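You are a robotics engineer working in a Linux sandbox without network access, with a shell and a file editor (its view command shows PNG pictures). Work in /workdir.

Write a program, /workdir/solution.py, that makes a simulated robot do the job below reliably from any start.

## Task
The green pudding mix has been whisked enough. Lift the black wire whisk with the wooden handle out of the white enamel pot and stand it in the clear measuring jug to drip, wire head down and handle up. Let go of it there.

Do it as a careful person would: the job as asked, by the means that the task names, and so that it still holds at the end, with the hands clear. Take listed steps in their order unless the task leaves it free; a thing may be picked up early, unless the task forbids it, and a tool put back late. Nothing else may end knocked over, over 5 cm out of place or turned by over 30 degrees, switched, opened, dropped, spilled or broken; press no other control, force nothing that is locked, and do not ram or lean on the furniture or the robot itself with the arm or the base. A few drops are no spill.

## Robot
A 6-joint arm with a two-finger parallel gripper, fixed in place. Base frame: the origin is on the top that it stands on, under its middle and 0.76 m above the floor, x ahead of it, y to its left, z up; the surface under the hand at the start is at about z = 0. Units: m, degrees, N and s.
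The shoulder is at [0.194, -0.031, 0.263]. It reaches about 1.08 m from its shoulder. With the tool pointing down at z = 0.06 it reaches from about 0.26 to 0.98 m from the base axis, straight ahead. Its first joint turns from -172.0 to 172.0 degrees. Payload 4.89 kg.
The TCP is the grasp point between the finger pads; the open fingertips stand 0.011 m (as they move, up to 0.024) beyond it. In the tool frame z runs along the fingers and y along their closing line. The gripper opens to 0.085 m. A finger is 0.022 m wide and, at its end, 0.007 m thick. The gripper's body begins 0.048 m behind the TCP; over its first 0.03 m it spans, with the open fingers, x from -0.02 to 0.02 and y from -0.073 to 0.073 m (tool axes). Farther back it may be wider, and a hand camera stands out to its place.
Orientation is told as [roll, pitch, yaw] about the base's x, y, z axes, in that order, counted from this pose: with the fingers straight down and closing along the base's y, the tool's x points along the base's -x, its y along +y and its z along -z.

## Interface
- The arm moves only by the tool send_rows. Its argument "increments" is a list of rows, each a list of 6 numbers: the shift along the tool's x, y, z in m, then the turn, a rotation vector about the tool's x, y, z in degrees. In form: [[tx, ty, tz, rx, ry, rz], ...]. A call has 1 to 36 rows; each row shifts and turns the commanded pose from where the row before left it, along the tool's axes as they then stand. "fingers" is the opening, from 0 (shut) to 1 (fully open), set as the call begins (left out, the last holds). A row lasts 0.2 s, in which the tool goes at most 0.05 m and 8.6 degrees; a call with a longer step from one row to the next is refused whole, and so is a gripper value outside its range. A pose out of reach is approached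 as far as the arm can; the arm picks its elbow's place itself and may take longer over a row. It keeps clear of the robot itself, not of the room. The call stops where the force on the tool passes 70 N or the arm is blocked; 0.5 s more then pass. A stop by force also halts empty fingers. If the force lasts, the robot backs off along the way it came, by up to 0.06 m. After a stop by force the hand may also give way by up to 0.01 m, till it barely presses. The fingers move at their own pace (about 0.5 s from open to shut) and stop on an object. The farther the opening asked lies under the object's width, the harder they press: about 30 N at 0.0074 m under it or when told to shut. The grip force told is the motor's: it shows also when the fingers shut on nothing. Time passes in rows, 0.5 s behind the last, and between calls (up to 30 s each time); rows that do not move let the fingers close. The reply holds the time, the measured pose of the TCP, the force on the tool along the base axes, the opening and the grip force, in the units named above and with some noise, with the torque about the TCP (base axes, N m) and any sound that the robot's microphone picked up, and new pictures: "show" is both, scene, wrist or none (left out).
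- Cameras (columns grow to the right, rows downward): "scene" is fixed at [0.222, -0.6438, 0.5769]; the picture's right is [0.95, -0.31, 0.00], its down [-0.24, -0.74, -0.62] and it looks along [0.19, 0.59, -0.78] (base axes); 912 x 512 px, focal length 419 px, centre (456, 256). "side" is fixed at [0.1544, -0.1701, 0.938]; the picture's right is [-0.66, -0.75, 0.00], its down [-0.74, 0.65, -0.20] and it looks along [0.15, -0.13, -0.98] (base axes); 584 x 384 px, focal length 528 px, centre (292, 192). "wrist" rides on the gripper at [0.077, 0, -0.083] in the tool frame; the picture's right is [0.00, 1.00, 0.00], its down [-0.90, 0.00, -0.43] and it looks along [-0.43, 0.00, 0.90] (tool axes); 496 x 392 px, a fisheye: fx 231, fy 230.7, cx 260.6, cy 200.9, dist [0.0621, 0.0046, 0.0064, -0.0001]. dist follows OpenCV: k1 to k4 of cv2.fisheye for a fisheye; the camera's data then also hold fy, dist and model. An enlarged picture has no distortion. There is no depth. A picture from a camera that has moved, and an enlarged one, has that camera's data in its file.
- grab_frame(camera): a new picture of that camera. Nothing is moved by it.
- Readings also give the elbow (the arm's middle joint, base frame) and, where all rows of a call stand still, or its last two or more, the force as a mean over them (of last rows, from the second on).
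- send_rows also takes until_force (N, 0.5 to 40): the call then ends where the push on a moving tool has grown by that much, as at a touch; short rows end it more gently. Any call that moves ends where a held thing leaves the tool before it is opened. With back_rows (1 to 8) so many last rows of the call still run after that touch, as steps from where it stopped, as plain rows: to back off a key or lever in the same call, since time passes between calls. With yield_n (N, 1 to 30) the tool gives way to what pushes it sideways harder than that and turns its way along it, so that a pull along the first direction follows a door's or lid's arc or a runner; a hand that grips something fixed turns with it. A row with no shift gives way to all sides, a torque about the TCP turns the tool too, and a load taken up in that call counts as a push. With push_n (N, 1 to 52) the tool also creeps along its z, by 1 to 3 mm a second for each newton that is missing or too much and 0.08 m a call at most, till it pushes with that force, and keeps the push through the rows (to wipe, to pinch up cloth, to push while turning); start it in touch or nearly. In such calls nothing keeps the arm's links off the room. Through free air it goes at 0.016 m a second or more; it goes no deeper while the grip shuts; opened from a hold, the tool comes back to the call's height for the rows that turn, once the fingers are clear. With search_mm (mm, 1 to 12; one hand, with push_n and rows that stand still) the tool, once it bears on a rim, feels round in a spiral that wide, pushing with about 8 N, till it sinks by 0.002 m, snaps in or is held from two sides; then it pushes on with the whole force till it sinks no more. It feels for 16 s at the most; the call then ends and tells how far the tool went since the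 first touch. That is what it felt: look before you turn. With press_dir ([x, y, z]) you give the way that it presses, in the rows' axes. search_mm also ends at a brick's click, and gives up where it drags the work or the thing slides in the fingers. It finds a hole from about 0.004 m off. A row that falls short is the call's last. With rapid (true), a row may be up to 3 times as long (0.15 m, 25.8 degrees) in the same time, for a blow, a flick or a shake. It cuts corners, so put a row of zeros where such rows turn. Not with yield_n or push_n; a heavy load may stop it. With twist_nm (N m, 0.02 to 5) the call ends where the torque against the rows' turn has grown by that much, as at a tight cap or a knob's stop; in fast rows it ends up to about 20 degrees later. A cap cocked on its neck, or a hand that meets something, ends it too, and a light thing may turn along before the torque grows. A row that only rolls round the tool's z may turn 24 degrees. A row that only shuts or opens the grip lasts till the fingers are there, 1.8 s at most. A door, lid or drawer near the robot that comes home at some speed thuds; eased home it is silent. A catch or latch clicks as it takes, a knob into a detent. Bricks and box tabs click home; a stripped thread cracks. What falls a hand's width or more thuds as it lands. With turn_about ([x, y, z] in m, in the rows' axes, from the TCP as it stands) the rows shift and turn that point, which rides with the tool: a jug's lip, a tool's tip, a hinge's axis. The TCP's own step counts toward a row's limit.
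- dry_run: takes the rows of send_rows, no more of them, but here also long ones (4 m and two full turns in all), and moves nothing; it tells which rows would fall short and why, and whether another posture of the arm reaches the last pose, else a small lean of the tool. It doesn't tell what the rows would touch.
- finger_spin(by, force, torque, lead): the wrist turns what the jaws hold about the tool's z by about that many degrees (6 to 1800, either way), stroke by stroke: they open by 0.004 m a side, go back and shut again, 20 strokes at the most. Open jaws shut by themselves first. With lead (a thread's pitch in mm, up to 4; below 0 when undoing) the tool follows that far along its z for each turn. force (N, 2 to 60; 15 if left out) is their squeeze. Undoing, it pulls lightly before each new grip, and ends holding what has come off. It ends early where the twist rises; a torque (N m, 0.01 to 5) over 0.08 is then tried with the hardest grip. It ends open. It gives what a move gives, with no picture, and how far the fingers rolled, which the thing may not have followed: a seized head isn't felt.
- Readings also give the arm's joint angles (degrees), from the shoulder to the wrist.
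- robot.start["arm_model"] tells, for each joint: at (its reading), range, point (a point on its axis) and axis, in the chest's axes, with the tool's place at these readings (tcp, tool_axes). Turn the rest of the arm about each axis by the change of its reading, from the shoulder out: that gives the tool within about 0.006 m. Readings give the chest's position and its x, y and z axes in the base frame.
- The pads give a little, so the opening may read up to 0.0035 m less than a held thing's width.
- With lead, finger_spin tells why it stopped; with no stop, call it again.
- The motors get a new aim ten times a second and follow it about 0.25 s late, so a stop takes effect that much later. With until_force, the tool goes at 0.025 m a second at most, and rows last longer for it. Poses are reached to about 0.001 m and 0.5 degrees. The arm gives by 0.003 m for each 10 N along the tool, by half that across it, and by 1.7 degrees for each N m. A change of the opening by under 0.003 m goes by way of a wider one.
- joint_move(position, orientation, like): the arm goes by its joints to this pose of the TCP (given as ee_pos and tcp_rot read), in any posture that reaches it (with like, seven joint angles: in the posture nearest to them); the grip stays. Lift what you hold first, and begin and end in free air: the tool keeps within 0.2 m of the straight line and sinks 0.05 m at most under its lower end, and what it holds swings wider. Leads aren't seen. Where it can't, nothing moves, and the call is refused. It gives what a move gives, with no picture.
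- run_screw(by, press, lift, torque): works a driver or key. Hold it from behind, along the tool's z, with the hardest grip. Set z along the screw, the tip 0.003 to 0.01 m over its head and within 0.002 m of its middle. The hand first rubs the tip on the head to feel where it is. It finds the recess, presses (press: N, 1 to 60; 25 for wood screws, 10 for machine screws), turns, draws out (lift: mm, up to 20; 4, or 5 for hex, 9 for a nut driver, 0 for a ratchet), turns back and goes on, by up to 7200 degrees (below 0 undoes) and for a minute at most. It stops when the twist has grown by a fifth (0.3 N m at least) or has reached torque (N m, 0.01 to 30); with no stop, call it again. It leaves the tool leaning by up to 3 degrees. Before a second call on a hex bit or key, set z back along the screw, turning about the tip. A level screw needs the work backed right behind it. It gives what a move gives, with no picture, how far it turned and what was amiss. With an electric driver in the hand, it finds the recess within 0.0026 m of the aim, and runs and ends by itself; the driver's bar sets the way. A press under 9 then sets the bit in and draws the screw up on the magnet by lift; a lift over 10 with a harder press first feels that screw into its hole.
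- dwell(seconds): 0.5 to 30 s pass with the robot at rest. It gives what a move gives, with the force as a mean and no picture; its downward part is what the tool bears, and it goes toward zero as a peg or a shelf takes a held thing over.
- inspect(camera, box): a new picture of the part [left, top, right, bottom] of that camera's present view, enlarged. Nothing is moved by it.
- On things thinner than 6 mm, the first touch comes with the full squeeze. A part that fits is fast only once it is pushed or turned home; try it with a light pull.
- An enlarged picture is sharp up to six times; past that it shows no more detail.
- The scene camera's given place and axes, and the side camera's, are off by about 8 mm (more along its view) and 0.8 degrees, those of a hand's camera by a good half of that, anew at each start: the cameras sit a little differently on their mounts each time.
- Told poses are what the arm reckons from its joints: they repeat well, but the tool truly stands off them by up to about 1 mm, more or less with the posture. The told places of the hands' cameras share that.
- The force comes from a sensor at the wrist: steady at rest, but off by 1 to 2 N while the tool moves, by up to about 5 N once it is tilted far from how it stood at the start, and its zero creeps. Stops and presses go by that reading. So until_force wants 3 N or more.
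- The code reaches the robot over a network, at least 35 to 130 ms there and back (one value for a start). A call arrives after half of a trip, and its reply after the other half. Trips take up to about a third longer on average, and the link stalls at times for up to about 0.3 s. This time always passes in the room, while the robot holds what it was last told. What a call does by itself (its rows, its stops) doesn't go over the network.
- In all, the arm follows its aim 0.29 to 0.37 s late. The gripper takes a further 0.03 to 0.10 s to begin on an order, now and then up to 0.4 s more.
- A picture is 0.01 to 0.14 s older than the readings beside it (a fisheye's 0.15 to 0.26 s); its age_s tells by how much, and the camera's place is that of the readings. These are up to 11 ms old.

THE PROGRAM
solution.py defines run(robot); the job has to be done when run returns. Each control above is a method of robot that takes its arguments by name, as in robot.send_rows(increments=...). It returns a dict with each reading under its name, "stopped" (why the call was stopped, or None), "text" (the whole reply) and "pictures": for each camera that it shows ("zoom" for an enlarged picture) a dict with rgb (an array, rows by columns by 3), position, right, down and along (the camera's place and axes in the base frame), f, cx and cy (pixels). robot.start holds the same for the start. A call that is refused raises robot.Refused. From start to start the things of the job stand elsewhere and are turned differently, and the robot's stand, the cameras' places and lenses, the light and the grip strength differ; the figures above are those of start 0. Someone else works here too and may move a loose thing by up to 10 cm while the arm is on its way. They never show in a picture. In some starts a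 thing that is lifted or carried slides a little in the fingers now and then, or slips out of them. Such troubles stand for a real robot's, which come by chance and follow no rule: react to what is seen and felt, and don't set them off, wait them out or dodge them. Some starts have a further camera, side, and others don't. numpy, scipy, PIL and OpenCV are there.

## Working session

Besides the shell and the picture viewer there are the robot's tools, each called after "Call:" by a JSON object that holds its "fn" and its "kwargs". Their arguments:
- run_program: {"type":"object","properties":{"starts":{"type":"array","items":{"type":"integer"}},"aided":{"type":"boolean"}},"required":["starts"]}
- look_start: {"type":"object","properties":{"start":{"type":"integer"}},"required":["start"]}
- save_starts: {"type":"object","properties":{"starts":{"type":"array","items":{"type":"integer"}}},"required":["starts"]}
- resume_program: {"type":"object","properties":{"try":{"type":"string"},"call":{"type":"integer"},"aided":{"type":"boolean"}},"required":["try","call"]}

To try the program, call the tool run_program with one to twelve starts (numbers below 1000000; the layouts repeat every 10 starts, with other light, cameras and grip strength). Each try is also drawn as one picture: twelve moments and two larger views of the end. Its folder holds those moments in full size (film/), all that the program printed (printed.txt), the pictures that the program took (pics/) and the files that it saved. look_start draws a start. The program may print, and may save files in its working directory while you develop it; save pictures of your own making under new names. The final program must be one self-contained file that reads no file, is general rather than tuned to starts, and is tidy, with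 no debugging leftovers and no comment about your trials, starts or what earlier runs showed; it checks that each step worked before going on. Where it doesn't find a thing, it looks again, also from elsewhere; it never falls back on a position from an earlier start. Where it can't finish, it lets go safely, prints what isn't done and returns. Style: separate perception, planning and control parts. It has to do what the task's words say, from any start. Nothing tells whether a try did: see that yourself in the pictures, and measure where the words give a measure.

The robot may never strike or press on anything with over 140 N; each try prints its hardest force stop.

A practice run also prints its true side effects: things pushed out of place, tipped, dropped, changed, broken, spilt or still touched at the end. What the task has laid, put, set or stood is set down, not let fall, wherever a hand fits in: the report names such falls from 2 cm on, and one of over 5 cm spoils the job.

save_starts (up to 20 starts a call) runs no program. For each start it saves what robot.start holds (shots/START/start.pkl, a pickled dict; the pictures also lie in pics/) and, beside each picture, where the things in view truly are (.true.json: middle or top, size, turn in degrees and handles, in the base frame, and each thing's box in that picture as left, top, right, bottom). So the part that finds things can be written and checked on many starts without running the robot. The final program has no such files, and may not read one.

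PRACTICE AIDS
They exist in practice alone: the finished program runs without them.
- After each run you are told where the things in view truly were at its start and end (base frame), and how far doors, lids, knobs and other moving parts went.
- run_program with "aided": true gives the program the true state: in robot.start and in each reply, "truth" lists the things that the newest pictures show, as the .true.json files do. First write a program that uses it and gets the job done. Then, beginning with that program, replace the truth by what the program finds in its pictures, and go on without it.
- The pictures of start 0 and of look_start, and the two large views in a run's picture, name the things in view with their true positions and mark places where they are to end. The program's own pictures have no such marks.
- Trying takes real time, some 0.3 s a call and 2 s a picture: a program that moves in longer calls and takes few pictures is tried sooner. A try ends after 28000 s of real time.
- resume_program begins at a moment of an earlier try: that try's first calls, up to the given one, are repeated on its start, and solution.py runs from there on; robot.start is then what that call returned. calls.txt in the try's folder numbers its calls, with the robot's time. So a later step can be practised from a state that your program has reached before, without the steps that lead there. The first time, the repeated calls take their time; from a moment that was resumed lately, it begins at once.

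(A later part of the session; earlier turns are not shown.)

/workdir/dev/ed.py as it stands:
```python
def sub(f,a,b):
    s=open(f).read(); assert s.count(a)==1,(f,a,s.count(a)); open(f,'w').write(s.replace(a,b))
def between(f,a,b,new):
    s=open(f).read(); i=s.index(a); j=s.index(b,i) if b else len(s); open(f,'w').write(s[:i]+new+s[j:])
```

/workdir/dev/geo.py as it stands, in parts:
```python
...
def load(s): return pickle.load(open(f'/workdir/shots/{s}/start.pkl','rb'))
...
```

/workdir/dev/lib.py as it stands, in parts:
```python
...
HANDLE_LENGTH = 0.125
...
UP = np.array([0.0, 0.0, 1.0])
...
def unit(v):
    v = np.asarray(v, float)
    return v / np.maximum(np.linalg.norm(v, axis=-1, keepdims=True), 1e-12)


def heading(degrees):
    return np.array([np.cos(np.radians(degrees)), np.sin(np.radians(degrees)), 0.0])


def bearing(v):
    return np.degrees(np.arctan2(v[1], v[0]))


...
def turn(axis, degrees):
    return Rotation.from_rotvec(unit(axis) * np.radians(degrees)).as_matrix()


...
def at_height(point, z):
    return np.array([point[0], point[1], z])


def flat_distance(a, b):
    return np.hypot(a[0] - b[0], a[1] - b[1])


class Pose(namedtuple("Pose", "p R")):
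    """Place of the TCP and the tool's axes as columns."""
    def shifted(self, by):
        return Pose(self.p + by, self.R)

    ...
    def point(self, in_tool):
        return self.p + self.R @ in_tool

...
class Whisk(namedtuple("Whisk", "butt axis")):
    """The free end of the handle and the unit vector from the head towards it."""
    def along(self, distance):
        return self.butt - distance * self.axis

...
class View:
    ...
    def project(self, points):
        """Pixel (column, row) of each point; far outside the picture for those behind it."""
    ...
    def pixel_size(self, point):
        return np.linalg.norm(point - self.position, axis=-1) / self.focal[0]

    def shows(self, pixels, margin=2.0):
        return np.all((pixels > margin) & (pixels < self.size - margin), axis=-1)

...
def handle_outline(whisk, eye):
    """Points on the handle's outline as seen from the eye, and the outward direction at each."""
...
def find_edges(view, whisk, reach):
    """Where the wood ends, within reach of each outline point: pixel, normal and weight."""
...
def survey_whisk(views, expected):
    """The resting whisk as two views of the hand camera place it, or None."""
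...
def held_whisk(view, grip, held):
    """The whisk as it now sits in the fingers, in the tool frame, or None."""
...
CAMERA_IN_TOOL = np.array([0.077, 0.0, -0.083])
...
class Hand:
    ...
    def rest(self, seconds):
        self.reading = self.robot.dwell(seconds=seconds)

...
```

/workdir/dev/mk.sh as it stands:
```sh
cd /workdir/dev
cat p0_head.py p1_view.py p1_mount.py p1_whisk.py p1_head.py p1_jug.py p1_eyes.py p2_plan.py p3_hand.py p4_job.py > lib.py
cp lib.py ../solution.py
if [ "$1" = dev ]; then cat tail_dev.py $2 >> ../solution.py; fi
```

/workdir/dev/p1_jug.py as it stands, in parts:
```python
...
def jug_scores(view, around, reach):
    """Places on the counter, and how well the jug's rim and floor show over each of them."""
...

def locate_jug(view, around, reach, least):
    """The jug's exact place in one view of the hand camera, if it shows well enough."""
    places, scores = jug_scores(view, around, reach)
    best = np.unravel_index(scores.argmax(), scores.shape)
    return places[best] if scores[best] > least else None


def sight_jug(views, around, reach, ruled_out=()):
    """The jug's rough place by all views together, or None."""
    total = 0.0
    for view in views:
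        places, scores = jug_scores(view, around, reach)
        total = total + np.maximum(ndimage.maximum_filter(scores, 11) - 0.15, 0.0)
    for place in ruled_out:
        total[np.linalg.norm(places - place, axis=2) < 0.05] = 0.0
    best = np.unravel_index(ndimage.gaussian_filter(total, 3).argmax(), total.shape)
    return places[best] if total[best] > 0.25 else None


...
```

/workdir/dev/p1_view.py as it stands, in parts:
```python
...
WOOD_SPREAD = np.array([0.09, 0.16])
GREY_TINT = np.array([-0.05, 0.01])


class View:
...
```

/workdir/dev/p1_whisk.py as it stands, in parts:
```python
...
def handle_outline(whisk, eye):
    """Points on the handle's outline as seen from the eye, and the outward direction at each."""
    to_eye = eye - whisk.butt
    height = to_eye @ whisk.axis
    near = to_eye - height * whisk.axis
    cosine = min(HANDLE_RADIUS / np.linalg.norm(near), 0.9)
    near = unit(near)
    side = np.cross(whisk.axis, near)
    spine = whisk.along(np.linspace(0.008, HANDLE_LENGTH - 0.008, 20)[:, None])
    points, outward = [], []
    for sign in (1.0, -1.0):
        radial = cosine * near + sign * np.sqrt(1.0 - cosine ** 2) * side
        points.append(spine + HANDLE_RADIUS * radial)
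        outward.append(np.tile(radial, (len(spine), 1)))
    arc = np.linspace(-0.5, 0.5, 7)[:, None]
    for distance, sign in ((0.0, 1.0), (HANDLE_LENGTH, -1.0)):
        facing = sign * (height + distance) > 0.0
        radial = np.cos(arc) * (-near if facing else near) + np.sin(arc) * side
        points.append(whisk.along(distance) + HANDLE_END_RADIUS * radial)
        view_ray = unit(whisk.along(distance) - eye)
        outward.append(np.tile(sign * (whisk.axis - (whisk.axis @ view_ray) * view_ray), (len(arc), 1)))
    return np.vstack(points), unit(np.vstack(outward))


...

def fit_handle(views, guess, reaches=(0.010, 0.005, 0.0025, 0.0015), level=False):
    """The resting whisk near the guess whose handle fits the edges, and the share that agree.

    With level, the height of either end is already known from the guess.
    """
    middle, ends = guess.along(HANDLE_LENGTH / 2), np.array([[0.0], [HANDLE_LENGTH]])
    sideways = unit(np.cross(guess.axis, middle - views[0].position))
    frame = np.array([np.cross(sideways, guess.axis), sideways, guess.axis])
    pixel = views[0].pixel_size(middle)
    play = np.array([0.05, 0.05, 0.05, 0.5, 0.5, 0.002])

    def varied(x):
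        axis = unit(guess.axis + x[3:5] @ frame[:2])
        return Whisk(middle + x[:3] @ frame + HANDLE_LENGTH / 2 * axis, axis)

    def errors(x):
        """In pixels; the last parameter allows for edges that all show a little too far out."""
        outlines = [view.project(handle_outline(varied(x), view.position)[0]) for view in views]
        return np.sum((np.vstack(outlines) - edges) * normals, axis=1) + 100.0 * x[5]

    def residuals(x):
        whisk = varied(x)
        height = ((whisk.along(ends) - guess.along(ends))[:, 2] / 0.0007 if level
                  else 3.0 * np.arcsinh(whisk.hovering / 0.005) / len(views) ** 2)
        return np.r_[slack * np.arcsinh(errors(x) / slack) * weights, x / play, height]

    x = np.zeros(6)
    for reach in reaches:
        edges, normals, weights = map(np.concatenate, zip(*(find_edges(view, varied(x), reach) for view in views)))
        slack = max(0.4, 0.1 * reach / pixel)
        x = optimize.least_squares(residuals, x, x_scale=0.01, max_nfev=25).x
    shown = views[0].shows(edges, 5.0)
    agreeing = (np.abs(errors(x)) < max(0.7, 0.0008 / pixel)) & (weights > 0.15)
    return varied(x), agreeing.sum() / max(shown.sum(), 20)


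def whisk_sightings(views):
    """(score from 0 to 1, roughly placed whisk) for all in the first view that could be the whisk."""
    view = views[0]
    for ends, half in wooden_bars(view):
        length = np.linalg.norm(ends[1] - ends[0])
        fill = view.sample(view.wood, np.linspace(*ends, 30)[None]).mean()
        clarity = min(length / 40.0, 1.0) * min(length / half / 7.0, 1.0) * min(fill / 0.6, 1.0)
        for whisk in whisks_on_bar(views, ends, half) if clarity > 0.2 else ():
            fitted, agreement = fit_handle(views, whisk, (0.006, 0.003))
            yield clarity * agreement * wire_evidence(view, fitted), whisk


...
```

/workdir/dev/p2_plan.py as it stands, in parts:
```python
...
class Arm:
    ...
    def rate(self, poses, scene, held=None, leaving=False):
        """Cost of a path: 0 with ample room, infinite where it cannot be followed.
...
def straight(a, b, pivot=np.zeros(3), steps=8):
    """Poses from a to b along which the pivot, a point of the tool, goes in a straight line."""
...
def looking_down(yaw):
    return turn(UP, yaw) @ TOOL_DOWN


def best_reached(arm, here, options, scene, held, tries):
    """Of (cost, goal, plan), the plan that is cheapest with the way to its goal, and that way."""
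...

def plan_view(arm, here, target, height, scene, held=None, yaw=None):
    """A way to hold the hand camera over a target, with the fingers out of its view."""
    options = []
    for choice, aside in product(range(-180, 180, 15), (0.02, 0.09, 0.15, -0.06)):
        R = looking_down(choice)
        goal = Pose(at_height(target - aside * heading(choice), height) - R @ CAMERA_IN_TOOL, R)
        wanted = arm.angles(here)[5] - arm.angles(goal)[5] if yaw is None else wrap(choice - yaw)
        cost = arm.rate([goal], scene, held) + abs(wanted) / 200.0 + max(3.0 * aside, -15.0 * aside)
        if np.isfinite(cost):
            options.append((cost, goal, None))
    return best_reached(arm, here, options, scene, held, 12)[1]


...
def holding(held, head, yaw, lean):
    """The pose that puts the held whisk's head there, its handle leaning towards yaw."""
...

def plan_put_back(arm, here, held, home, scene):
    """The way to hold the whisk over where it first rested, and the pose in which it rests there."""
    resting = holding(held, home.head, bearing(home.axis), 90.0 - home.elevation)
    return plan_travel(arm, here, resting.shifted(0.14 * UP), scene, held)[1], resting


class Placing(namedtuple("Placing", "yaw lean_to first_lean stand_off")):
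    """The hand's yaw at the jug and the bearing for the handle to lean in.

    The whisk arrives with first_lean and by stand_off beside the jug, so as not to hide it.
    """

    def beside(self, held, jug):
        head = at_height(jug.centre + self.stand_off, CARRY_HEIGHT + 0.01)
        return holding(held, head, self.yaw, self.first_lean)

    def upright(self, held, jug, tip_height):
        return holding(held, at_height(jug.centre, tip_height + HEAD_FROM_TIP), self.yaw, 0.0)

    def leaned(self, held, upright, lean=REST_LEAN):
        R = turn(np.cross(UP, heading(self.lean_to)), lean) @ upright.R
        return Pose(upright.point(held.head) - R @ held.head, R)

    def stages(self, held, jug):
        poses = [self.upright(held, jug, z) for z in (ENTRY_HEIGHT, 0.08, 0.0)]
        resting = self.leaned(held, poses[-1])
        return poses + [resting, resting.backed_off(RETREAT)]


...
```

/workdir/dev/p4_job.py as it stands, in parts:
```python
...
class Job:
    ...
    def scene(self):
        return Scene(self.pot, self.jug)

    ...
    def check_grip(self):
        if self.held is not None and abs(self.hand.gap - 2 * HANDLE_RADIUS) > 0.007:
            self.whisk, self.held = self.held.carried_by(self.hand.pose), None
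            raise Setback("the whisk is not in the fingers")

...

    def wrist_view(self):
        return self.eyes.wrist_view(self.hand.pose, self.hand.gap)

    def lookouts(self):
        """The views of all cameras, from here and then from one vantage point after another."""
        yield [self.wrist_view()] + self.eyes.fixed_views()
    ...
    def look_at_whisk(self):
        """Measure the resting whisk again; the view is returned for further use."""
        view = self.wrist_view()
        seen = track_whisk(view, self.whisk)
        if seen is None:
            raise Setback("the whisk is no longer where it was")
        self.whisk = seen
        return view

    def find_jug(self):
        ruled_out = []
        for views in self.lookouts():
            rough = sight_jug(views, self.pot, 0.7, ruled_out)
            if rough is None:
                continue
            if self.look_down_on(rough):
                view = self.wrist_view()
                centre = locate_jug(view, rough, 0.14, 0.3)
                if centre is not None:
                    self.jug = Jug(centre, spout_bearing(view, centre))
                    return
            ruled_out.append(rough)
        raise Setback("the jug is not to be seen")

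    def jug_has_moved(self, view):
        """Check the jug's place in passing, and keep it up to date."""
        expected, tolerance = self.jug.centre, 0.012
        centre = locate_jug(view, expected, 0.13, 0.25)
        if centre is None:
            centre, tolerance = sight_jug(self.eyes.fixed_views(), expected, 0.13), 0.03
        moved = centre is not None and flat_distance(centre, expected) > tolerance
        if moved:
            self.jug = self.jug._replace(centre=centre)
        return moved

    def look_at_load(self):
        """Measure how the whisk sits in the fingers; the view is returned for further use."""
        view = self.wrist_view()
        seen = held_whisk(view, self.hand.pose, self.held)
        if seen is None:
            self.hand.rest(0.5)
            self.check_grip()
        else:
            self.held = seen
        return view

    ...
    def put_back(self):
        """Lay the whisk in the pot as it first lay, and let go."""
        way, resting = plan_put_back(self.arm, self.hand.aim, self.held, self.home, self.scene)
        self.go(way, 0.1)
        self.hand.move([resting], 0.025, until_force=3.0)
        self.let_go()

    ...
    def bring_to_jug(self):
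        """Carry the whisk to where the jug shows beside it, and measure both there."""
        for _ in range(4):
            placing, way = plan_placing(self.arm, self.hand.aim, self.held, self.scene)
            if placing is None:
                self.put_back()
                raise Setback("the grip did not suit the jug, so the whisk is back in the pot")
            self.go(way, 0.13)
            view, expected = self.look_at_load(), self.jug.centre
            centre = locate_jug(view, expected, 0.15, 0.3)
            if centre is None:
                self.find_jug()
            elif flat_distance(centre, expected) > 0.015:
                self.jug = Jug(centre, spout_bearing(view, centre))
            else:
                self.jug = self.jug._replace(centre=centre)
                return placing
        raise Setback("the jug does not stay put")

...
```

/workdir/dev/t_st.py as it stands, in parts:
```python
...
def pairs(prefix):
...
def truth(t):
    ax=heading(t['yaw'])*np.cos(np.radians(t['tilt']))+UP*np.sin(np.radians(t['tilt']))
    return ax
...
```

View /workdir/dev/v.png

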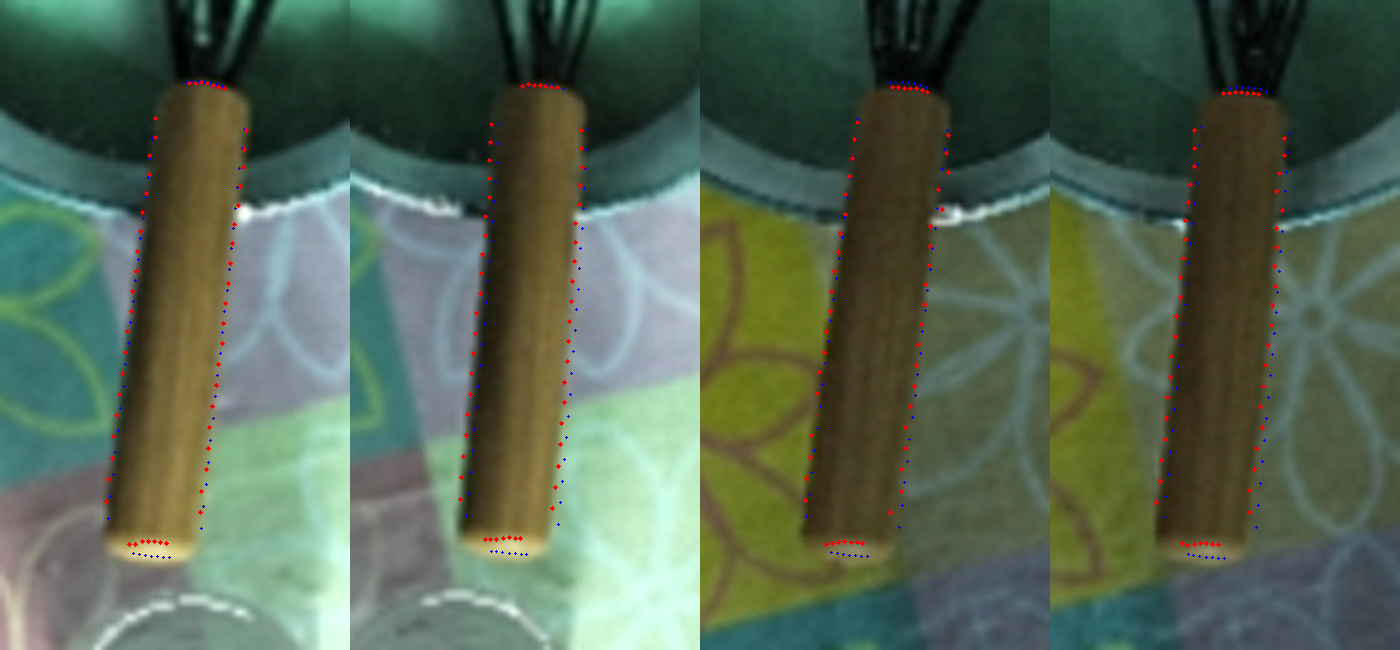

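```bash
cd /workdir/dev; cat > t_st3.py <<'E'
from t_st import *
def fit2(views, guess, reaches=(0.010, 0.005, 0.0025, 0.0015), level=False, endplay=0.003, hov=1.0, sideplay=0.002):
    middle, ends = guess.along(HANDLE_LENGTH / 2), np.array([[0.0], [HANDLE_LENGTH]])
    sideways = unit(np.cross(guess.axis, middle - views[0].position))
    frame = np.array([np.cross(sideways, guess.axis), sideways, guess.axis])
    pixel = views[0].pixel_size(middle)
    play = np.array([0.05, 0.05, 0.05, 0.5, 0.5, sideplay, endplay])
    butt=np.tile(np.r_[np.zeros(40),np.ones(7),np.zeros(7)],len(views)); side=np.tile(np.r_[np.ones(40),np.zeros(14)],len(views))
    def varied(x):
        axis = unit(guess.axis + x[3:5] @ frame[:2])
        return Whisk(middle + x[:3] @ frame + HANDLE_LENGTH / 2 * axis, axis)
    def errors(x):
        outlines = [view.project(handle_outline(varied(x), view.position)[0]) for view in views]
        return np.sum((np.vstack(outlines) - edges) * normals, axis=1) + 100.0 * x[5]*side + butt*x[6]/pixel
    def residuals(x):
        whisk = varied(x)
        height = ((whisk.along(ends) - guess.along(ends))[:, 2] / level if level
                  else hov * np.arcsinh(whisk.hovering / 0.005))
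        return np.r_[slack * np.arcsinh(errors(x) / slack) * weights, x / play, height]
    x = np.zeros(7)
    for reach in reaches:
        edges, normals, weights = map(np.concatenate, zip(*(find_edges(view, varied(x), reach) for view in views)))
        slack = max(0.4, 0.1 * reach / pixel)
        x = optimize.least_squares(residuals, x, x_scale=0.01, max_nfev=25).x
    shown = views[0].shows(edges, 5.0)
    agreeing = (np.abs(errors(x)) < max(0.7, 0.0008 / pixel)) & (weights > 0.15)
    return varied(x), agreeing.sum() / max(shown.sum(), 20), x
if __name__=='__main__':
  for name,views,rough,t in pairs(sys.argv[1]):
    ax=truth(t); W=Whisk(np.array(t['centre'])+0.15*ax,ax)
    rough=survey_whisk(views,rough)
    out=[]
    for kw in (dict(hov=0),dict(hov=0.75),dict(hov=0,sideplay=0.01),dict(hov=0,endplay=0.01)):
        w,a,x=fit2(views,rough,**kw); out.append('%.1f %s e%.1f a%.2f'%(w.elevation,1e3*(w.along(.15)-t['centre']),1e3*x[6],a))
    print(name,' | '.join(out))
E
python3 t_st3.py 015
```

```text
015_start0 23.7 [ 0.5 -1.9 -3.4] e-0.8 a0.87 | 23.3 [ 0.7 -1.8 -2.8] e-1.1 a0.88 | 22.9 [ 0.7 -1.7 -2.9] e-1.2 a0.92 | 22.8 [ 0.8 -1.7 -1.6] e1.6 a0.91
015_start1 25.9 [ 0.5 -2.1 -5.4] e-2.4 a0.95 | 24.3 [ 1.2 -2.3 -2.8] e-2.8 a0.94 | 25.8 [ 0.6 -2.1 -5.6] e-2.2 a0.96 | 25.2 [ 0.8 -2.3 -3.9] e-2.9 a0.94
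015_start2 25.7 [-3.4  0.9 -7.4] e-0.9 a0.94 | 23.5 [-2.5  0.8 -4.2] e-1.4 a0.91 | 25.4 [-3.3  1.  -7.8] e-0.7 a0.94 | 25.4 [-3.3  0.8 -6.7] e-1.1 a0.93
015_start3 27.4 [  1.5  -0.4 -10.7] e-0.5 a0.97 | 24.5 [ 0.5  0.2 -5.7] e-1.4 a0.97 | 27.4 [  1.5  -0.4 -11.2] e-0.3 a0.98 | 27.2 [  1.4  -0.3 -10.3] e-0.6 a0.97
015_start4 24.0 [-0.  -1.3 -2.9] e1.7 a0.94 | 23.7 [-0.  -1.4 -2.3] e1.6 a0.94 | 24.0 [ 0.1 -1.3 -3.3] e1.8 a0.96 | 24.4 [ 0.3 -1.1 -4.1] e2.1 a0.94
015_start5 26.4 [-1.5 -0.2 -6.3] e-1.6 a0.99 | 24.4 [-0.9 -0.6 -3. ] e-2.3 a0.98 | 26.3 [-1.6 -0.3 -6.6] e-1.5 a0.97 | 25.4 [-1.2 -0.3 -4.4] e-2.2 a0.96
015_start6 26.5 [-1.5 -0.8 -7. ] e-2.1 a0.96 | 24.4 [-1.  -0.3 -3.5] e-2.8 a0.93 | 26.5 [-1.4 -0.8 -7.2] e-2.0 a0.96 | 25.7 [-1.3 -0.6 -5.2] e-2.8 a0.94
015_start7 19.5 [ 2.4 -1.8 -5. ] e1.0 a0.69 | 20.1 [ 2.5 -1.6 -6.8] e1.2 a0.65 | 19.3 [ 2.8 -1.8 -7.8] e1.5 a0.74 | 19.4 [ 2.5 -1.9 -5.7] e1.4 a0.67
015_start8 25.5 [-0.7 -0.9 -7.9] e-1.0 a0.80 | 23.0 [ 0.3 -1.2 -4.6] e-1.3 a0.77 | 25.7 [-0.8 -0.9 -8.7] e-0.9 a0.84 | 25.0 [-0.6 -1.1 -6.9] e-1.4 a0.78
015_start9 24.9 [-0.1 -0.4 -5.4] e-1.0 a0.92 | 23.8 [-0.4 -0.2 -3.8] e-1.4 a0.93 | 24.6 [-0.1 -0.3 -5.7] e-0.8 a0.93 | 24.6 [-0.1 -0.3 -4.8] e-1.2 a0.93
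```

```bash
cd /workdir/dev; cat > t_lag.py <<'E'
import pickle,glob,numpy as np
from lib import *
for s in (3,4,6):
  for f in sorted(glob.glob(f'/workdir/runs/015_start{s}/*wrist.pkl'))[:6]:
    r=pickle.load(open(f,'rb'));st=r['state'];pic=r['pictures']['wrist']
    pose=Pose(*st['pose'])
    print(f[-32:],[k for k in r if k not in('pictures','known','seen','tag','state','truth')][:4],pic.get('age_s'),(1e3*(np.array(pic['position'])-pose.point(CAMERA_IN_TOOL))).round(2))
E
python3 t_lag.py
```

```text
5_start3/01_find_whisk_wrist.pkl ['stopped', 'text', 'taken'] 0.233 [ 0.2  0.4 -0.1]
5_start3/04_find_whisk_wrist.pkl ['stopped', 'text', 'taken'] 0.222 [0.27 0.14 0.5 ]
5_start3/05_find_whisk_wrist.pkl ['stopped', 'text', 'taken'] 0.214 [0.11 0.27 0.47]
015_start3/06_find_jug_wrist.pkl ['stopped', 'text', 'taken'] 0.228 [0.21 0.37 0.37]
015_start3/09_find_jug_wrist.pkl ['stopped', 'text', 'taken'] 0.215 [0.09 0.4  0.37]
art3/10_approach_whisk_wrist.pkl ['stopped', 'text', 'taken'] 0.216 [-0.04 -0.06  0.38]
5_start4/01_find_whisk_wrist.pkl ['stopped', 'text', 'taken'] 0.253 [-0.    0.23  0.2 ]
5_start4/04_find_whisk_wrist.pkl ['stopped', 'text', 'taken'] 0.25 [-0.11  0.33  0.03]
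5_start4/05_find_whisk_wrist.pkl ['stopped', 'text', 'taken'] 0.252 [-0.11  0.33  0.33]
015_start4/06_find_jug_wrist.pkl ['stopped', 'text', 'taken'] 0.233 [0.09 0.43 0.33]
015_start4/09_find_jug_wrist.pkl ['stopped', 'text', 'taken'] 0.247 [-0.05  0.26  0.24]
art4/10_approach_whisk_wrist.pkl ['stopped', 'text', 'taken'] 0.23 [-0.08  0.44  0.36]
5_start6/01_find_whisk_wrist.pkl ['stopped', 'text', 'taken'] 0.221 [ 0.4  -0.13  0.4 ]
5_start6/04_find_whisk_wrist.pkl ['stopped', 'text', 'taken'] 0.231 [-0.13 -0.2   0.37]
5_start6/05_find_whisk_wrist.pkl ['stopped', 'text', 'taken'] 0.243 [ 0.14 -0.62  0.27]
015_start6/06_find_jug_wrist.pkl ['stopped', 'text', 'taken'] 0.22 [ 0.14 -0.52  0.27]
015_start6/09_find_jug_wrist.pkl ['stopped', 'text', 'taken'] 0.221 [ 0.04 -0.39  0.37]
art6/10_approach_whisk_wrist.pkl ['stopped', 'text', 'taken'] 0.238 [-0.43 -0.38  0.24]
```

```bash
cd /workdir/dev; cat > e1.py <<'E'
from ed import *
between('p1_whisk.py','def fit_handle','def whisk_sightings','''def fit_handle(views, guess, reaches=(0.010, 0.005, 0.0025, 0.0015), level=False):
    """The resting whisk near the guess whose handle fits the edges, and the share that agree.

    With level, the height of either end is about known from the guess.
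    """
    middle, ends = guess.along(HANDLE_LENGTH / 2), np.array([[0.0], [HANDLE_LENGTH]])
    sideways = unit(np.cross(guess.axis, middle - views[0].position))
    frame = np.array([np.cross(sideways, guess.axis), sideways, guess.axis])
    pixel = views[0].pixel_size(middle)
    play = np.array([0.05, 0.05, 0.05, 0.5, 0.5, 0.7 * pixel / 3, 0.004 if len(views) > 1 else 0.001])
    parts = np.tile(np.repeat([[1, 0], [0, 1], [0, 0]], (2 * SIDE_POINTS, END_POINTS, END_POINTS), axis=0),
                    (len(views), 1))

    def varied(x):
        axis = unit(guess.axis + x[3:5] @ frame[:2])
        return Whisk(middle + x[:3] @ frame + HANDLE_LENGTH / 2 * axis, axis)

    def errors(x):
        """In pixels; the last two parameters allow for sides and a butt that show a little off."""
        outlines = [view.project(handle_outline(varied(x), view.position)[0]) for view in views]
        return np.sum((np.vstack(outlines) - edges) * normals, axis=1) + parts @ x[5:] / pixel

    def residuals(x):
        whisk = varied(x)
        height = ((whisk.along(ends) - guess.along(ends))[:, 2] / 0.0007 if level
                  else 3.0 * np.arcsinh(whisk.hovering / 0.005) / len(views) ** 2)
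        return np.r_[slack * np.arcsinh(errors(x) / slack) * weights, x / play, height]

    x = np.zeros(7)
    for reach in reaches:
        found = [find_edges(view, varied(x), reach) for view in views]
        edges, normals, weights = map(np.concatenate, zip(*found))
        slack = max(0.4, 0.1 * reach / pixel)
        x = optimize.least_squares(residuals, x, x_scale=0.01, max_nfev=25).x
    shown = views[0].shows(edges, 5.0)
    agreeing = (np.abs(errors(x)) < max(0.7, 0.0008 / pixel)) & (weights > 0.15)
    return varied(x), agreeing.sum() / max(shown.sum(), 20)


''')
sub('p1_whisk.py','HANDLE_LENGTH - 0.008, 20)','HANDLE_LENGTH - 0.008, SIDE_POINTS)')
sub('p1_whisk.py','np.linspace(-0.5, 0.5, 7)','np.linspace(-0.5, 0.5, END_POINTS)')
sub('p1_view.py','GREY_TINT = np.array([-0.05, 0.01])\n','GREY_TINT = np.array([-0.05, 0.01])\nSIDE_POINTS, END_POINTS = 20, 7              # on each side and end of the handle\'s outline\n')
between('p1_jug.py','def locate_jug','def sight_jug','''def locate_jug(view, expected, measured=False):
    """The jug's exact place in one view of the hand camera, if it shows well enough.

    Where it was measured before, a part of it that shows will do.
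    """
    places, scores = jug_scores(view, expected, 0.14)
    best = np.unravel_index(scores.argmax(), scores.shape)
    in_place = measured and flat_distance(places[best], expected) < 0.008
    return places[best] if scores[best] > (0.18 if in_place else 0.28) else None


''')
sub('p4_job.py','locate_jug(view, rough, 0.14, 0.3)','locate_jug(view, rough)')
sub('p4_job.py','locate_jug(view, expected, 0.13, 0.25)','locate_jug(view, expected, measured=True)')
sub('p4_job.py','locate_jug(view, expected, 0.15, 0.3)','locate_jug(view, expected, measured=True)')
sub('p4_job.py','''    def wrist_view(self):
        return''','''    def wrist_view(self):
        """Taken at rest, since a picture is older than the readings beside it."""
        self.hand.rest(0.5)
        self.check_grip()
        return''')
between('p4_job.py','''        seen = held_whisk(view''','''        return view

    # Taking''','''        self.held = held_whisk(view, self.hand.pose, self.held) or self.held
''')
between('p2_plan.py','def plan_view','        wanted = arm','''def plan_view(arm, here, target, height, scene, held=None, yaw=None):
    """A way to hold the hand camera over a target that neither fingers nor load then hide."""
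    options = []
    for choice, aside, across in product(range(-180, 180, 15), (0.02, 0.09, 0.15, -0.06),
                                         (0.0,) if held is None else (0.13, -0.13)):
        R = looking_down(choice)
        camera = at_height(target - aside * heading(choice) + across * R[:, 1], height)
        goal = Pose(camera - R @ CAMERA_IN_TOOL, R)
''')
between('p2_plan.py','def plan_put_back','class Placing','''def plan_put_back(arm, here, held, home, scene):
    """A pose in which the whisk leans on the pot's rim as it first did, and the way to above it."""
    options = []
    for swing in (0, 20, -20, 40, -40, 60, -60):
        head = scene.pot + turn(UP, swing) @ (home.head - scene.pot)
        resting = holding(held, head, bearing(home.axis) + swing, 90.0 - home.elevation)
        above = resting.shifted(0.14 * UP)
        cost = arm.rate(straight(above, resting, steps=3), scene) + abs(swing) / 30.0
        options.append((cost, above, resting))
    return best_reached(arm, here, options, scene, held, len(options))


''')
sub('p4_job.py','way, resting = plan_put_back','resting, way = plan_put_back')
E
python3 e1.py; sh mk.sh dev; grep -n "def best_reached" -A10 p2_plan.py; cd ..; grep -v "^  move" runs/014_start208/dev.log | cut -c1-200 | tail -32
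```

```text
221:def best_reached(arm, here, options, scene, held, tries):
222-    """Of (cost, goal, plan), the plan that is cheapest with the way to its goal, and that way."""
223-    ways = []
224-    for cost, goal, plan in sorted(options, key=lambda option: option[0])[:tries]:
225-        if cost < cheapest(ways)[0]:
226-            extra, way = plan_travel(arm, here, goal, scene, held)
227-            ways.append((cost + extra, (plan, way)))
228-    return cheapest(ways)[1] or (None, None)
229-
230-
231-def plan_view(arm, here, target, height, scene, held=None, yaw=None):
04 mount_offset 0.2s [1.2, -1.2, 1.2]
04 resting_whisks 0.2s (1, ('elev 25.8', [-0.7, 1.3, 2.1], ([0.499, 0.279, 0.083], -157.0, 25)))
05 mount_offset 0.4s [1.2, -1.2, 1.2]
07 sight_jug 2.2s ([0.298, 0.133], [2.3, 0.5])
08 locate_jug 0.1s ([0.295, 0.136], [-1.2, 3.0])
09 resting_whisks 0.2s (2, ('elev 25.0', [-0.1, 1.5, 0.4], ([0.499, 0.279, 0.083], -157.0, 25)))
09 locate_jug 0.1s ([0.297, 0.14], [1.3, 7.5])
10 resting_whisks 0.2s (2, ('elev 25.3', [-0.4, 1.2, 1.0], ([0.499, 0.279, 0.083], -157.0, 25)))
11 fit_load 0.8s clarity 0.15
11 held_whisk 0.8s ([-10.2, 0.4, -31.3], 'slant 23.4', 'tip', [109.8, -0.5, 245.9], ('elev 66.7', [-0.6, 1.7, -1.5]))
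11 plan_placing 0.2s Placing(yaw=-120, lean_to=-80, first_lean=np.float64(11.706296759999091), stand_off=array([0.10832885, 0.0191013 , 0.        ]))
PRINT Setback: the whisk is not in the fingers.
14 sight_whisk 0.5s ('elev -6.2', [-2.5, 8.3, 7.2], ([0.469, 0.023, 0.017], -148.0, 125))
15 resting_whisks 0.2s (2, ('elev -19.3', [-6.9, 0.7, 44.7], ([0.469, 0.023, 0.017], -148.0, 125)))
18 sight_jug 2.3s ([0.297, 0.13], [2.9, -3.5])
19 locate_jug 0.1s ([0.293, 0.134], [-0.6, 1.0])
20 resting_whisks 0.2s (2, ('elev -8.5', [-1.1, -0.6, 16.9], ([0.469, 0.023, 0.017], -148.0, 125)))
20 locate_jug 0.1s ([0.298, 0.135], [3.9, 1.5])
21 resting_whisks 0.1s (1, ('elev -4.6', [0.1, 1.7, 6.7], ([0.469, 0.023, 0.017], -148.0, 125)))
21 plan_placing 0.0s None
PRINT Setback: there is no free way for the arm.
21 plan_placing 0.0s None
PRINT Setback: there is no free way for the arm.
21 plan_placing 0.0s None
PRINT Setback: there is no free way for the arm.
21 plan_placing 0.0s None
PRINT Setback: there is no free way for the arm.
21 plan_placing 0.0s None
PRINT Setback: there is no free way for the arm.
21 plan_placing 0.0s None
PRINT Setback: there is no free way for the arm.
PRINT Not done: the whisk has not been stood in the jug.
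```

Call:
{"fn": "run_program", "kwargs": {"starts": [10,11,12,13,14,15,16,7,18,19], "aided": true}}

```text
start 10: the program ran to its end; ended at 97 s after 60 calls; force stops 0; side effects: none; picture: runs/016_start10/film.png
truly, at the start (base frame, m): whisk middle [0.326, -0.075, 0.083], turned -112.0 degrees; jug top [0.242, -0.437, 0.004], turned -94.0 degrees; measuring jug middle [0.241, -0.452, 0.073], turned -94.0 degrees; lid middle [0.455, -0.745, 0.194], turned -115.0 degrees; kitchen scale middle [0.24, -0.735, 0.009], turned -90.0 degrees; coconut milk bottle middle [0.455, -0.745, 0.099], turned -115.0 degrees; dial middle [0.535, -0.62, 0.048], turned to 0.0 degrees (shut 0.0, open 355.0); kitchen scale tare button middle [0.154, -0.79, 0.019], slid to -0.0 (shut 0.0, open 0.002); kitchen timer middle [0.535, -0.62, 0.017], turned -90.0 degrees; lid middle [0.67, -0.545, 0.201], turned -90.0 degrees; red pudding cup middle [0.572, -0.388, 0.023], turned -56.0 degrees; long life milk carton middle [0.67, -0.545, 0.102], turned -90.0 degrees
truly, at the end (base frame, m): whisk middle [0.208, -0.455, 0.141], turned -149.0 degrees; jug top [0.242, -0.437, 0.004], turned -94.0 degrees; measuring jug middle [0.241, -0.451, 0.073], turned -94.0 degrees
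truly, parts that move: dial turns from 0 (shut) to 355 (open) degrees: 0 at the start, 0 to 0 on the way, 0 at the end; kitchen scale tare button slides from 0 (shut) to 2 (open) mm: -0 at the start, -0 to -0 on the way, -0 at the end; agar box flap turns from 0 (shut) to 150 (open) degrees: -0 at the start, -0 to -0 on the way, -0 at the end; agar box flap turns from 0 (shut) to 150 (open) degrees: -0 at the start, -0 to -0 on the way, -0 at the end; agar box flap turns from 0 (shut) to 150 (open) degrees: 110 at the start, 110 to 110 on the way, 110 at the end
Done: the whisk stands in the jug, head down, and the hand is clear.

start 11: the program ran to its end; ended at 94 s after 60 calls; force stops 0; side effects: none; picture: runs/016_start11/film.png
truly, at the start (base frame, m): whisk middle [0.532, 0.246, 0.083], turned -157.0 degrees; jug top [0.281, 0.285, 0.004], turned -135.0 degrees; measuring jug middle [0.27, 0.275, 0.073], turned -135.0 degrees; enamel pot middle [0.588, 0.295, 0.046], turned -135.0 degrees; spoon middle [0.475, 0.444, 0.009], turned -132.0 degrees
truly, at the end (base frame, m): whisk middle [0.285, 0.247, 0.14], turned -87.0 degrees; jug top [0.281, 0.286, 0.004], turned -135.0 degrees; measuring jug middle [0.271, 0.275, 0.073], turned -135.0 degrees; enamel pot middle [0.588, 0.295, 0.046], turned -135.0 degrees
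Done: the whisk stands in the jug, head down, and the hand is clear.

start 12: the program ran to its end; ended at 95 s after 58 calls; force stops 0; side effects: none; picture: runs/016_start12/film.png
truly, at the start (base frame, m): whisk middle [0.517, 0.261, 0.083], turned -157.0 degrees; jug top [0.265, 0.301, 0.004], turned -135.0 degrees; red pudding cup middle [0.625, -0.184, 0.023], turned -101.0 degrees; lid middle [0.583, -0.364, 0.201], turned -135.0 degrees; orange pudding cup middle [0.694, -0.12, 0.023], turned -118.0 degrees; long life milk carton middle [0.583, -0.364, 0.102], turned -135.0 degrees; dial middle [0.435, -0.322, 0.048], turned to 0.0 degrees (shut 0.0, open 355.0); purple pudding cup middle [0.685, -0.271, 0.023], turned -50.0 degrees; yellow pudding cup middle [0.758, -0.051, 0.023], turned -135.0 degrees; kitchen timer middle [0.435, -0.322, 0.017], turned -135.0 degrees; white pudding cup middle [0.748, -0.202, 0.023], turned -67.0 degrees; lid middle [0.29, -0.353, 0.194], turned -160.0 degrees; blue pudding cup middle [0.817, -0.138, 0.023], turned -84.0 degrees; coconut milk bottle middle [0.29, -0.353, 0.099], turned -160.0 degrees; lid middle [0.859, 0.011, 0.087], turned -123.0 degrees; pandan essence bottle middle [0.859, 0.011, 0.045], turned -123.0 degrees
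truly, at the end (base frame, m): whisk middle [0.267, 0.261, 0.141], turned -92.0 degrees; jug top [0.265, 0.301, 0.004], turned -135.0 degrees; measuring jug middle [0.255, 0.291, 0.073], turned -135.0 degrees; enamel pot middle [0.572, 0.311, 0.046], turned -135.0 degrees
truly, parts that move: dial turns from 0 (shut) to 355 (open) degrees: 0 at the start, 0 to 0 on the way, 0 at the end
Done: the whisk stands in the jug, head down, and the hand is clear.

start 13: the program ran to its end; ended at 96 s after 59 calls; force stops 0; side effects: none; picture: runs/016_start13/film.png
truly, at the start (base frame, m): whisk middle [0.448, 0.013, 0.083], turned -67.0 degrees; jug top [0.577, -0.215, 0.004], turned -131.0 degrees; measuring jug middle [0.567, -0.226, 0.073], turned -131.0 degrees; lid middle [0.849, -0.205, 0.194], turned -70.0 degrees; kitchen scale middle [0.689, -0.35, 0.009], turned -45.0 degrees; kitchen scale tare button middle [0.668, -0.45, 0.019], slid to -0.0 (shut 0.0, open 0.002); coconut milk bottle middle [0.849, -0.205, 0.099], turned -70.0 degrees; dial middle [0.817, -0.06, 0.048], turned to 0.0 degrees (shut 0.0, open 355.0)
truly, at the end (base frame, m): whisk middle [0.584, -0.253, 0.138], turned -85.0 degrees; jug top [0.577, -0.215, 0.004], turned -131.0 degrees; measuring jug middle [0.568, -0.226, 0.073], turned -131.0 degrees; lid middle [0.849, -0.205, 0.194], turned -70.0 degrees
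truly, parts that move: kitchen scale tare button slides from 0 (shut) to 2 (open) mm: -0 at the start, -0 to -0 on the way, -0 at the end; dial turns from 0 (shut) to 355 (open) degrees: 0 at the start, 0 to 0 on the way, 0 at the end
Done: the whisk stands in the jug, head down, and the hand is clear.

start 14: the program ran to its end; ended at 104 s after 60 calls; force stops 0; side effects: none; picture: runs/016_start14/film.png
truly, at the start (base frame, m): whisk middle [0.199, -0.579, 0.083], turned 113.0 degrees; jug top [0.079, -0.286, 0.004], turned -8.0 degrees; spoon middle [0.397, -0.522, 0.009], turned 138.0 degrees; enamel pot middle [0.248, -0.634, 0.046], turned 135.0 degrees
truly, at the end (base frame, m): whisk middle [0.077, -0.247, 0.14], turned 96.0 degrees; jug top [0.079, -0.286, 0.004], turned -8.0 degrees; measuring jug middle [0.094, -0.288, 0.073], turned -8.0 degrees
Done: the whisk stands in the jug, head down, and the hand is clear.

start 15: the program ran to its end; ended at 98 s after 60 calls; force stops 0; side effects: none; picture: runs/016_start15/film.png
truly, at the start (base frame, m): whisk middle [0.234, -0.695, 0.083], turned 113.0 degrees; jug top [0.129, -0.337, 0.004], turned -130.0 degrees; measuring jug middle [0.12, -0.348, 0.073], turned -130.0 degrees; enamel pot middle [0.284, -0.75, 0.046], turned 135.0 degrees
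truly, at the end (base frame, m): whisk middle [0.109, -0.305, 0.139], turned 122.0 degrees; jug top [0.129, -0.338, 0.004], turned -130.0 degrees; measuring jug middle [0.12, -0.349, 0.073], turned -130.0 degrees
truly, parts that move: agar box flap turns from 0 (shut) to 150 (open) degrees: -0 at the start, -0 to -0 on the way, -0 at the end
Done: the whisk stands in the jug, head down, and the hand is clear.

start 16: the program ran to its end; ended at 95 s after 60 calls; force stops 0; side effects: none; picture: runs/016_start16/film.png
truly, at the start (base frame, m): whisk middle [0.672, 0.211, 0.083], turned -157.0 degrees; jug top [0.43, 0.007, 0.004], turned 145.0 degrees; spoon middle [0.614, 0.41, 0.009], turned -132.0 degrees; measuring jug middle [0.418, 0.015, 0.073], turned 145.0 degrees; enamel pot middle [0.727, 0.26, 0.046], turned -135.0 degrees
truly, at the end (base frame, m): whisk middle [0.392, -0.003, 0.141], turned -164.0 degrees; jug top [0.43, 0.007, 0.004], turned 145.0 degrees; measuring jug middle [0.418, 0.016, 0.073], turned 145.0 degrees
truly, parts that move: agar box flap turns from 0 (shut) to 150 (open) degrees: -0 at the start, -0 to -0 on the way, -0 at the end; dial turns from 0 (shut) to 355 (open) degrees: 0 at the start, 0 to 0 on the way, 0 at the end; agar box flap turns from 0 (shut) to 150 (open) degrees: -0 at the start, -0 to -0 on the way, -0 at the end; agar box flap turns from 0 (shut) to 150 (open) degrees: 110 at the start, 110 to 110 on the way, 110 at the end
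Done: the whisk stands in the jug, head down, and the hand is clear.

start 7: the program ran to its end; ended at 100 s after 63 calls; force stops 0; side effects: none; picture: runs/016_start7/film.png
truly, at the start (base frame, m): whisk middle [0.219, -0.559, 0.083], turned 113.0 degrees; jug top [0.141, -0.285, 0.004], turned -131.0 degrees; lid middle [0.011, -0.859, 0.087], turned 147.0 degrees; agar box flap middle [-0.068, -0.931, 0.092], turned to 110.0 degrees (shut 0.0, open 150.0); yellow pudding cup middle [-0.051, -0.758, 0.023], turned 135.0 degrees; blue pudding cup middle [-0.139, -0.817, 0.023], turned -174.0 degrees; pandan essence bottle middle [0.011, -0.859, 0.045], turned 147.0 degrees; orange pudding cup middle [-0.12, -0.694, 0.023], turned 152.0 degrees; empty agar box middle [-0.053, -0.916, 0.038], turned 135.0 degrees; white pudding cup middle [-0.202, -0.748, 0.023], turned -157.0 degrees; lid middle [0.011, -0.979, 0.064], turned 135.0 degrees; red pudding cup middle [-0.184, -0.625, 0.023], turned 169.0 degrees; purple pudding cup middle [-0.272, -0.684, 0.023], turned -140.0 degrees; salt jar middle [0.011, -0.979, 0.034], turned 135.0 degrees; agar box flap middle [0.138, -0.937, 0.075], turned to -0.0 degrees (shut 0.0, open 150.0); lid middle [-0.364, -0.583, 0.201], turned 135.0 degrees
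truly, at the end (base frame, m): whisk middle [0.11, -0.262, 0.136], turned 144.0 degrees; jug top [0.141, -0.285, 0.004], turned -131.0 degrees; measuring jug middle [0.131, -0.296, 0.073], turned -131.0 degrees
truly, parts that move: agar box flap turns from 0 (shut) to 150 (open) degrees: 110 at the start, 110 to 110 on the way, 110 at the end; agar box flap turns from 0 (shut) to 150 (open) degrees: -0 at the start, -0 to -0 on the way, -0 at the end
Done: the whisk stands in the jug, head down, and the hand is clear.

start 18: the program ran to its end; ended at 91 s after 58 calls; force stops 0; side effects: none; picture: runs/016_start18/film.png
truly, at the start (base frame, m): whisk middle [0.499, 0.279, 0.083], turned -157.0 degrees; jug top [0.296, 0.133, 0.004], turned -126.0 degrees; measuring jug middle [0.287, 0.121, 0.073], turned -126.0 degrees; enamel pot middle [0.554, 0.328, 0.046], turned -135.0 degrees; spoon middle [0.442, 0.477, 0.009], turned -132.0 degrees
truly, at the end (base frame, m): whisk middle [0.266, 0.107, 0.146], turned -137.0 degrees; jug top [0.296, 0.133, 0.004], turned -126.0 degrees; measuring jug middle [0.288, 0.122, 0.073], turned -126.0 degrees
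Done: the whisk stands in the jug, head down, and the hand is clear.

start 19: the program ran to its end; ended at 302 s after 169 calls; force stops 0; side effects: none; picture: runs/016_start19/film.png
truly, at the start (base frame, m): whisk middle [0.15, 0.383, 0.083], turned -22.0 degrees; measuring jug middle [0.513, 0.179, 0.073], turned -119.0 degrees; red pudding cup middle [0.388, 0.572, 0.023], turned 34.0 degrees; lid middle [0.545, 0.67, 0.201], turned 0.0 degrees; orange pudding cup middle [0.294, 0.576, 0.023], turned 17.0 degrees; dial middle [0.62, 0.535, 0.048], turned to 0.0 degrees (shut 0.0, open 355.0); lid middle [0.745, 0.455, 0.194], turned -25.0 degrees; long life milk carton middle [0.545, 0.67, 0.102], turned 0.0 degrees; kitchen timer middle [0.62, 0.535, 0.017], turned 0.0 degrees; yellow pudding cup middle [0.2, 0.572, 0.023], turned 0.0 degrees; purple pudding cup middle [0.408, 0.676, 0.023], turned 85.0 degrees; white pudding cup middle [0.314, 0.672, 0.023], turned 68.0 degrees; enamel pot middle [0.076, 0.387, 0.046], turned 0.0 degrees; coconut milk bottle middle [0.745, 0.455, 0.099], turned -25.0 degrees; lid middle [0.085, 0.6, 0.087], turned 12.0 degrees; blue pudding cup middle [0.22, 0.676, 0.023], turned 51.0 degrees
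truly, at the end (base frame, m): whisk middle [0.548, 0.167, 0.14], turned -39.0 degrees; jug top [0.52, 0.193, 0.004], turned -119.0 degrees; measuring jug middle [0.513, 0.18, 0.073], turned -119.0 degrees
truly, parts that move: dial turns from 0 (shut) to 355 (open) degrees: 0 at the start, 0 to 0 on the way, 0 at the end; agar box flap turns from 0 (shut) to 150 (open) degrees: 110 at the start, 110 to 110 on the way, 110 at the end; agar box flap turns from 0 (shut) to 150 (open) degrees: -0 at the start, -0 to -0 on the way, -0 at the end; kitchen scale tare button slides from 0 (shut) to 2 (open) mm: -0 at the start, -0 to -0 on the way, -0 at the end
Setback: the jug is not to be seen.
Setback: the jug is not to be seen.
Done: the whisk stands in the jug, head down, and the hand is clear.
```

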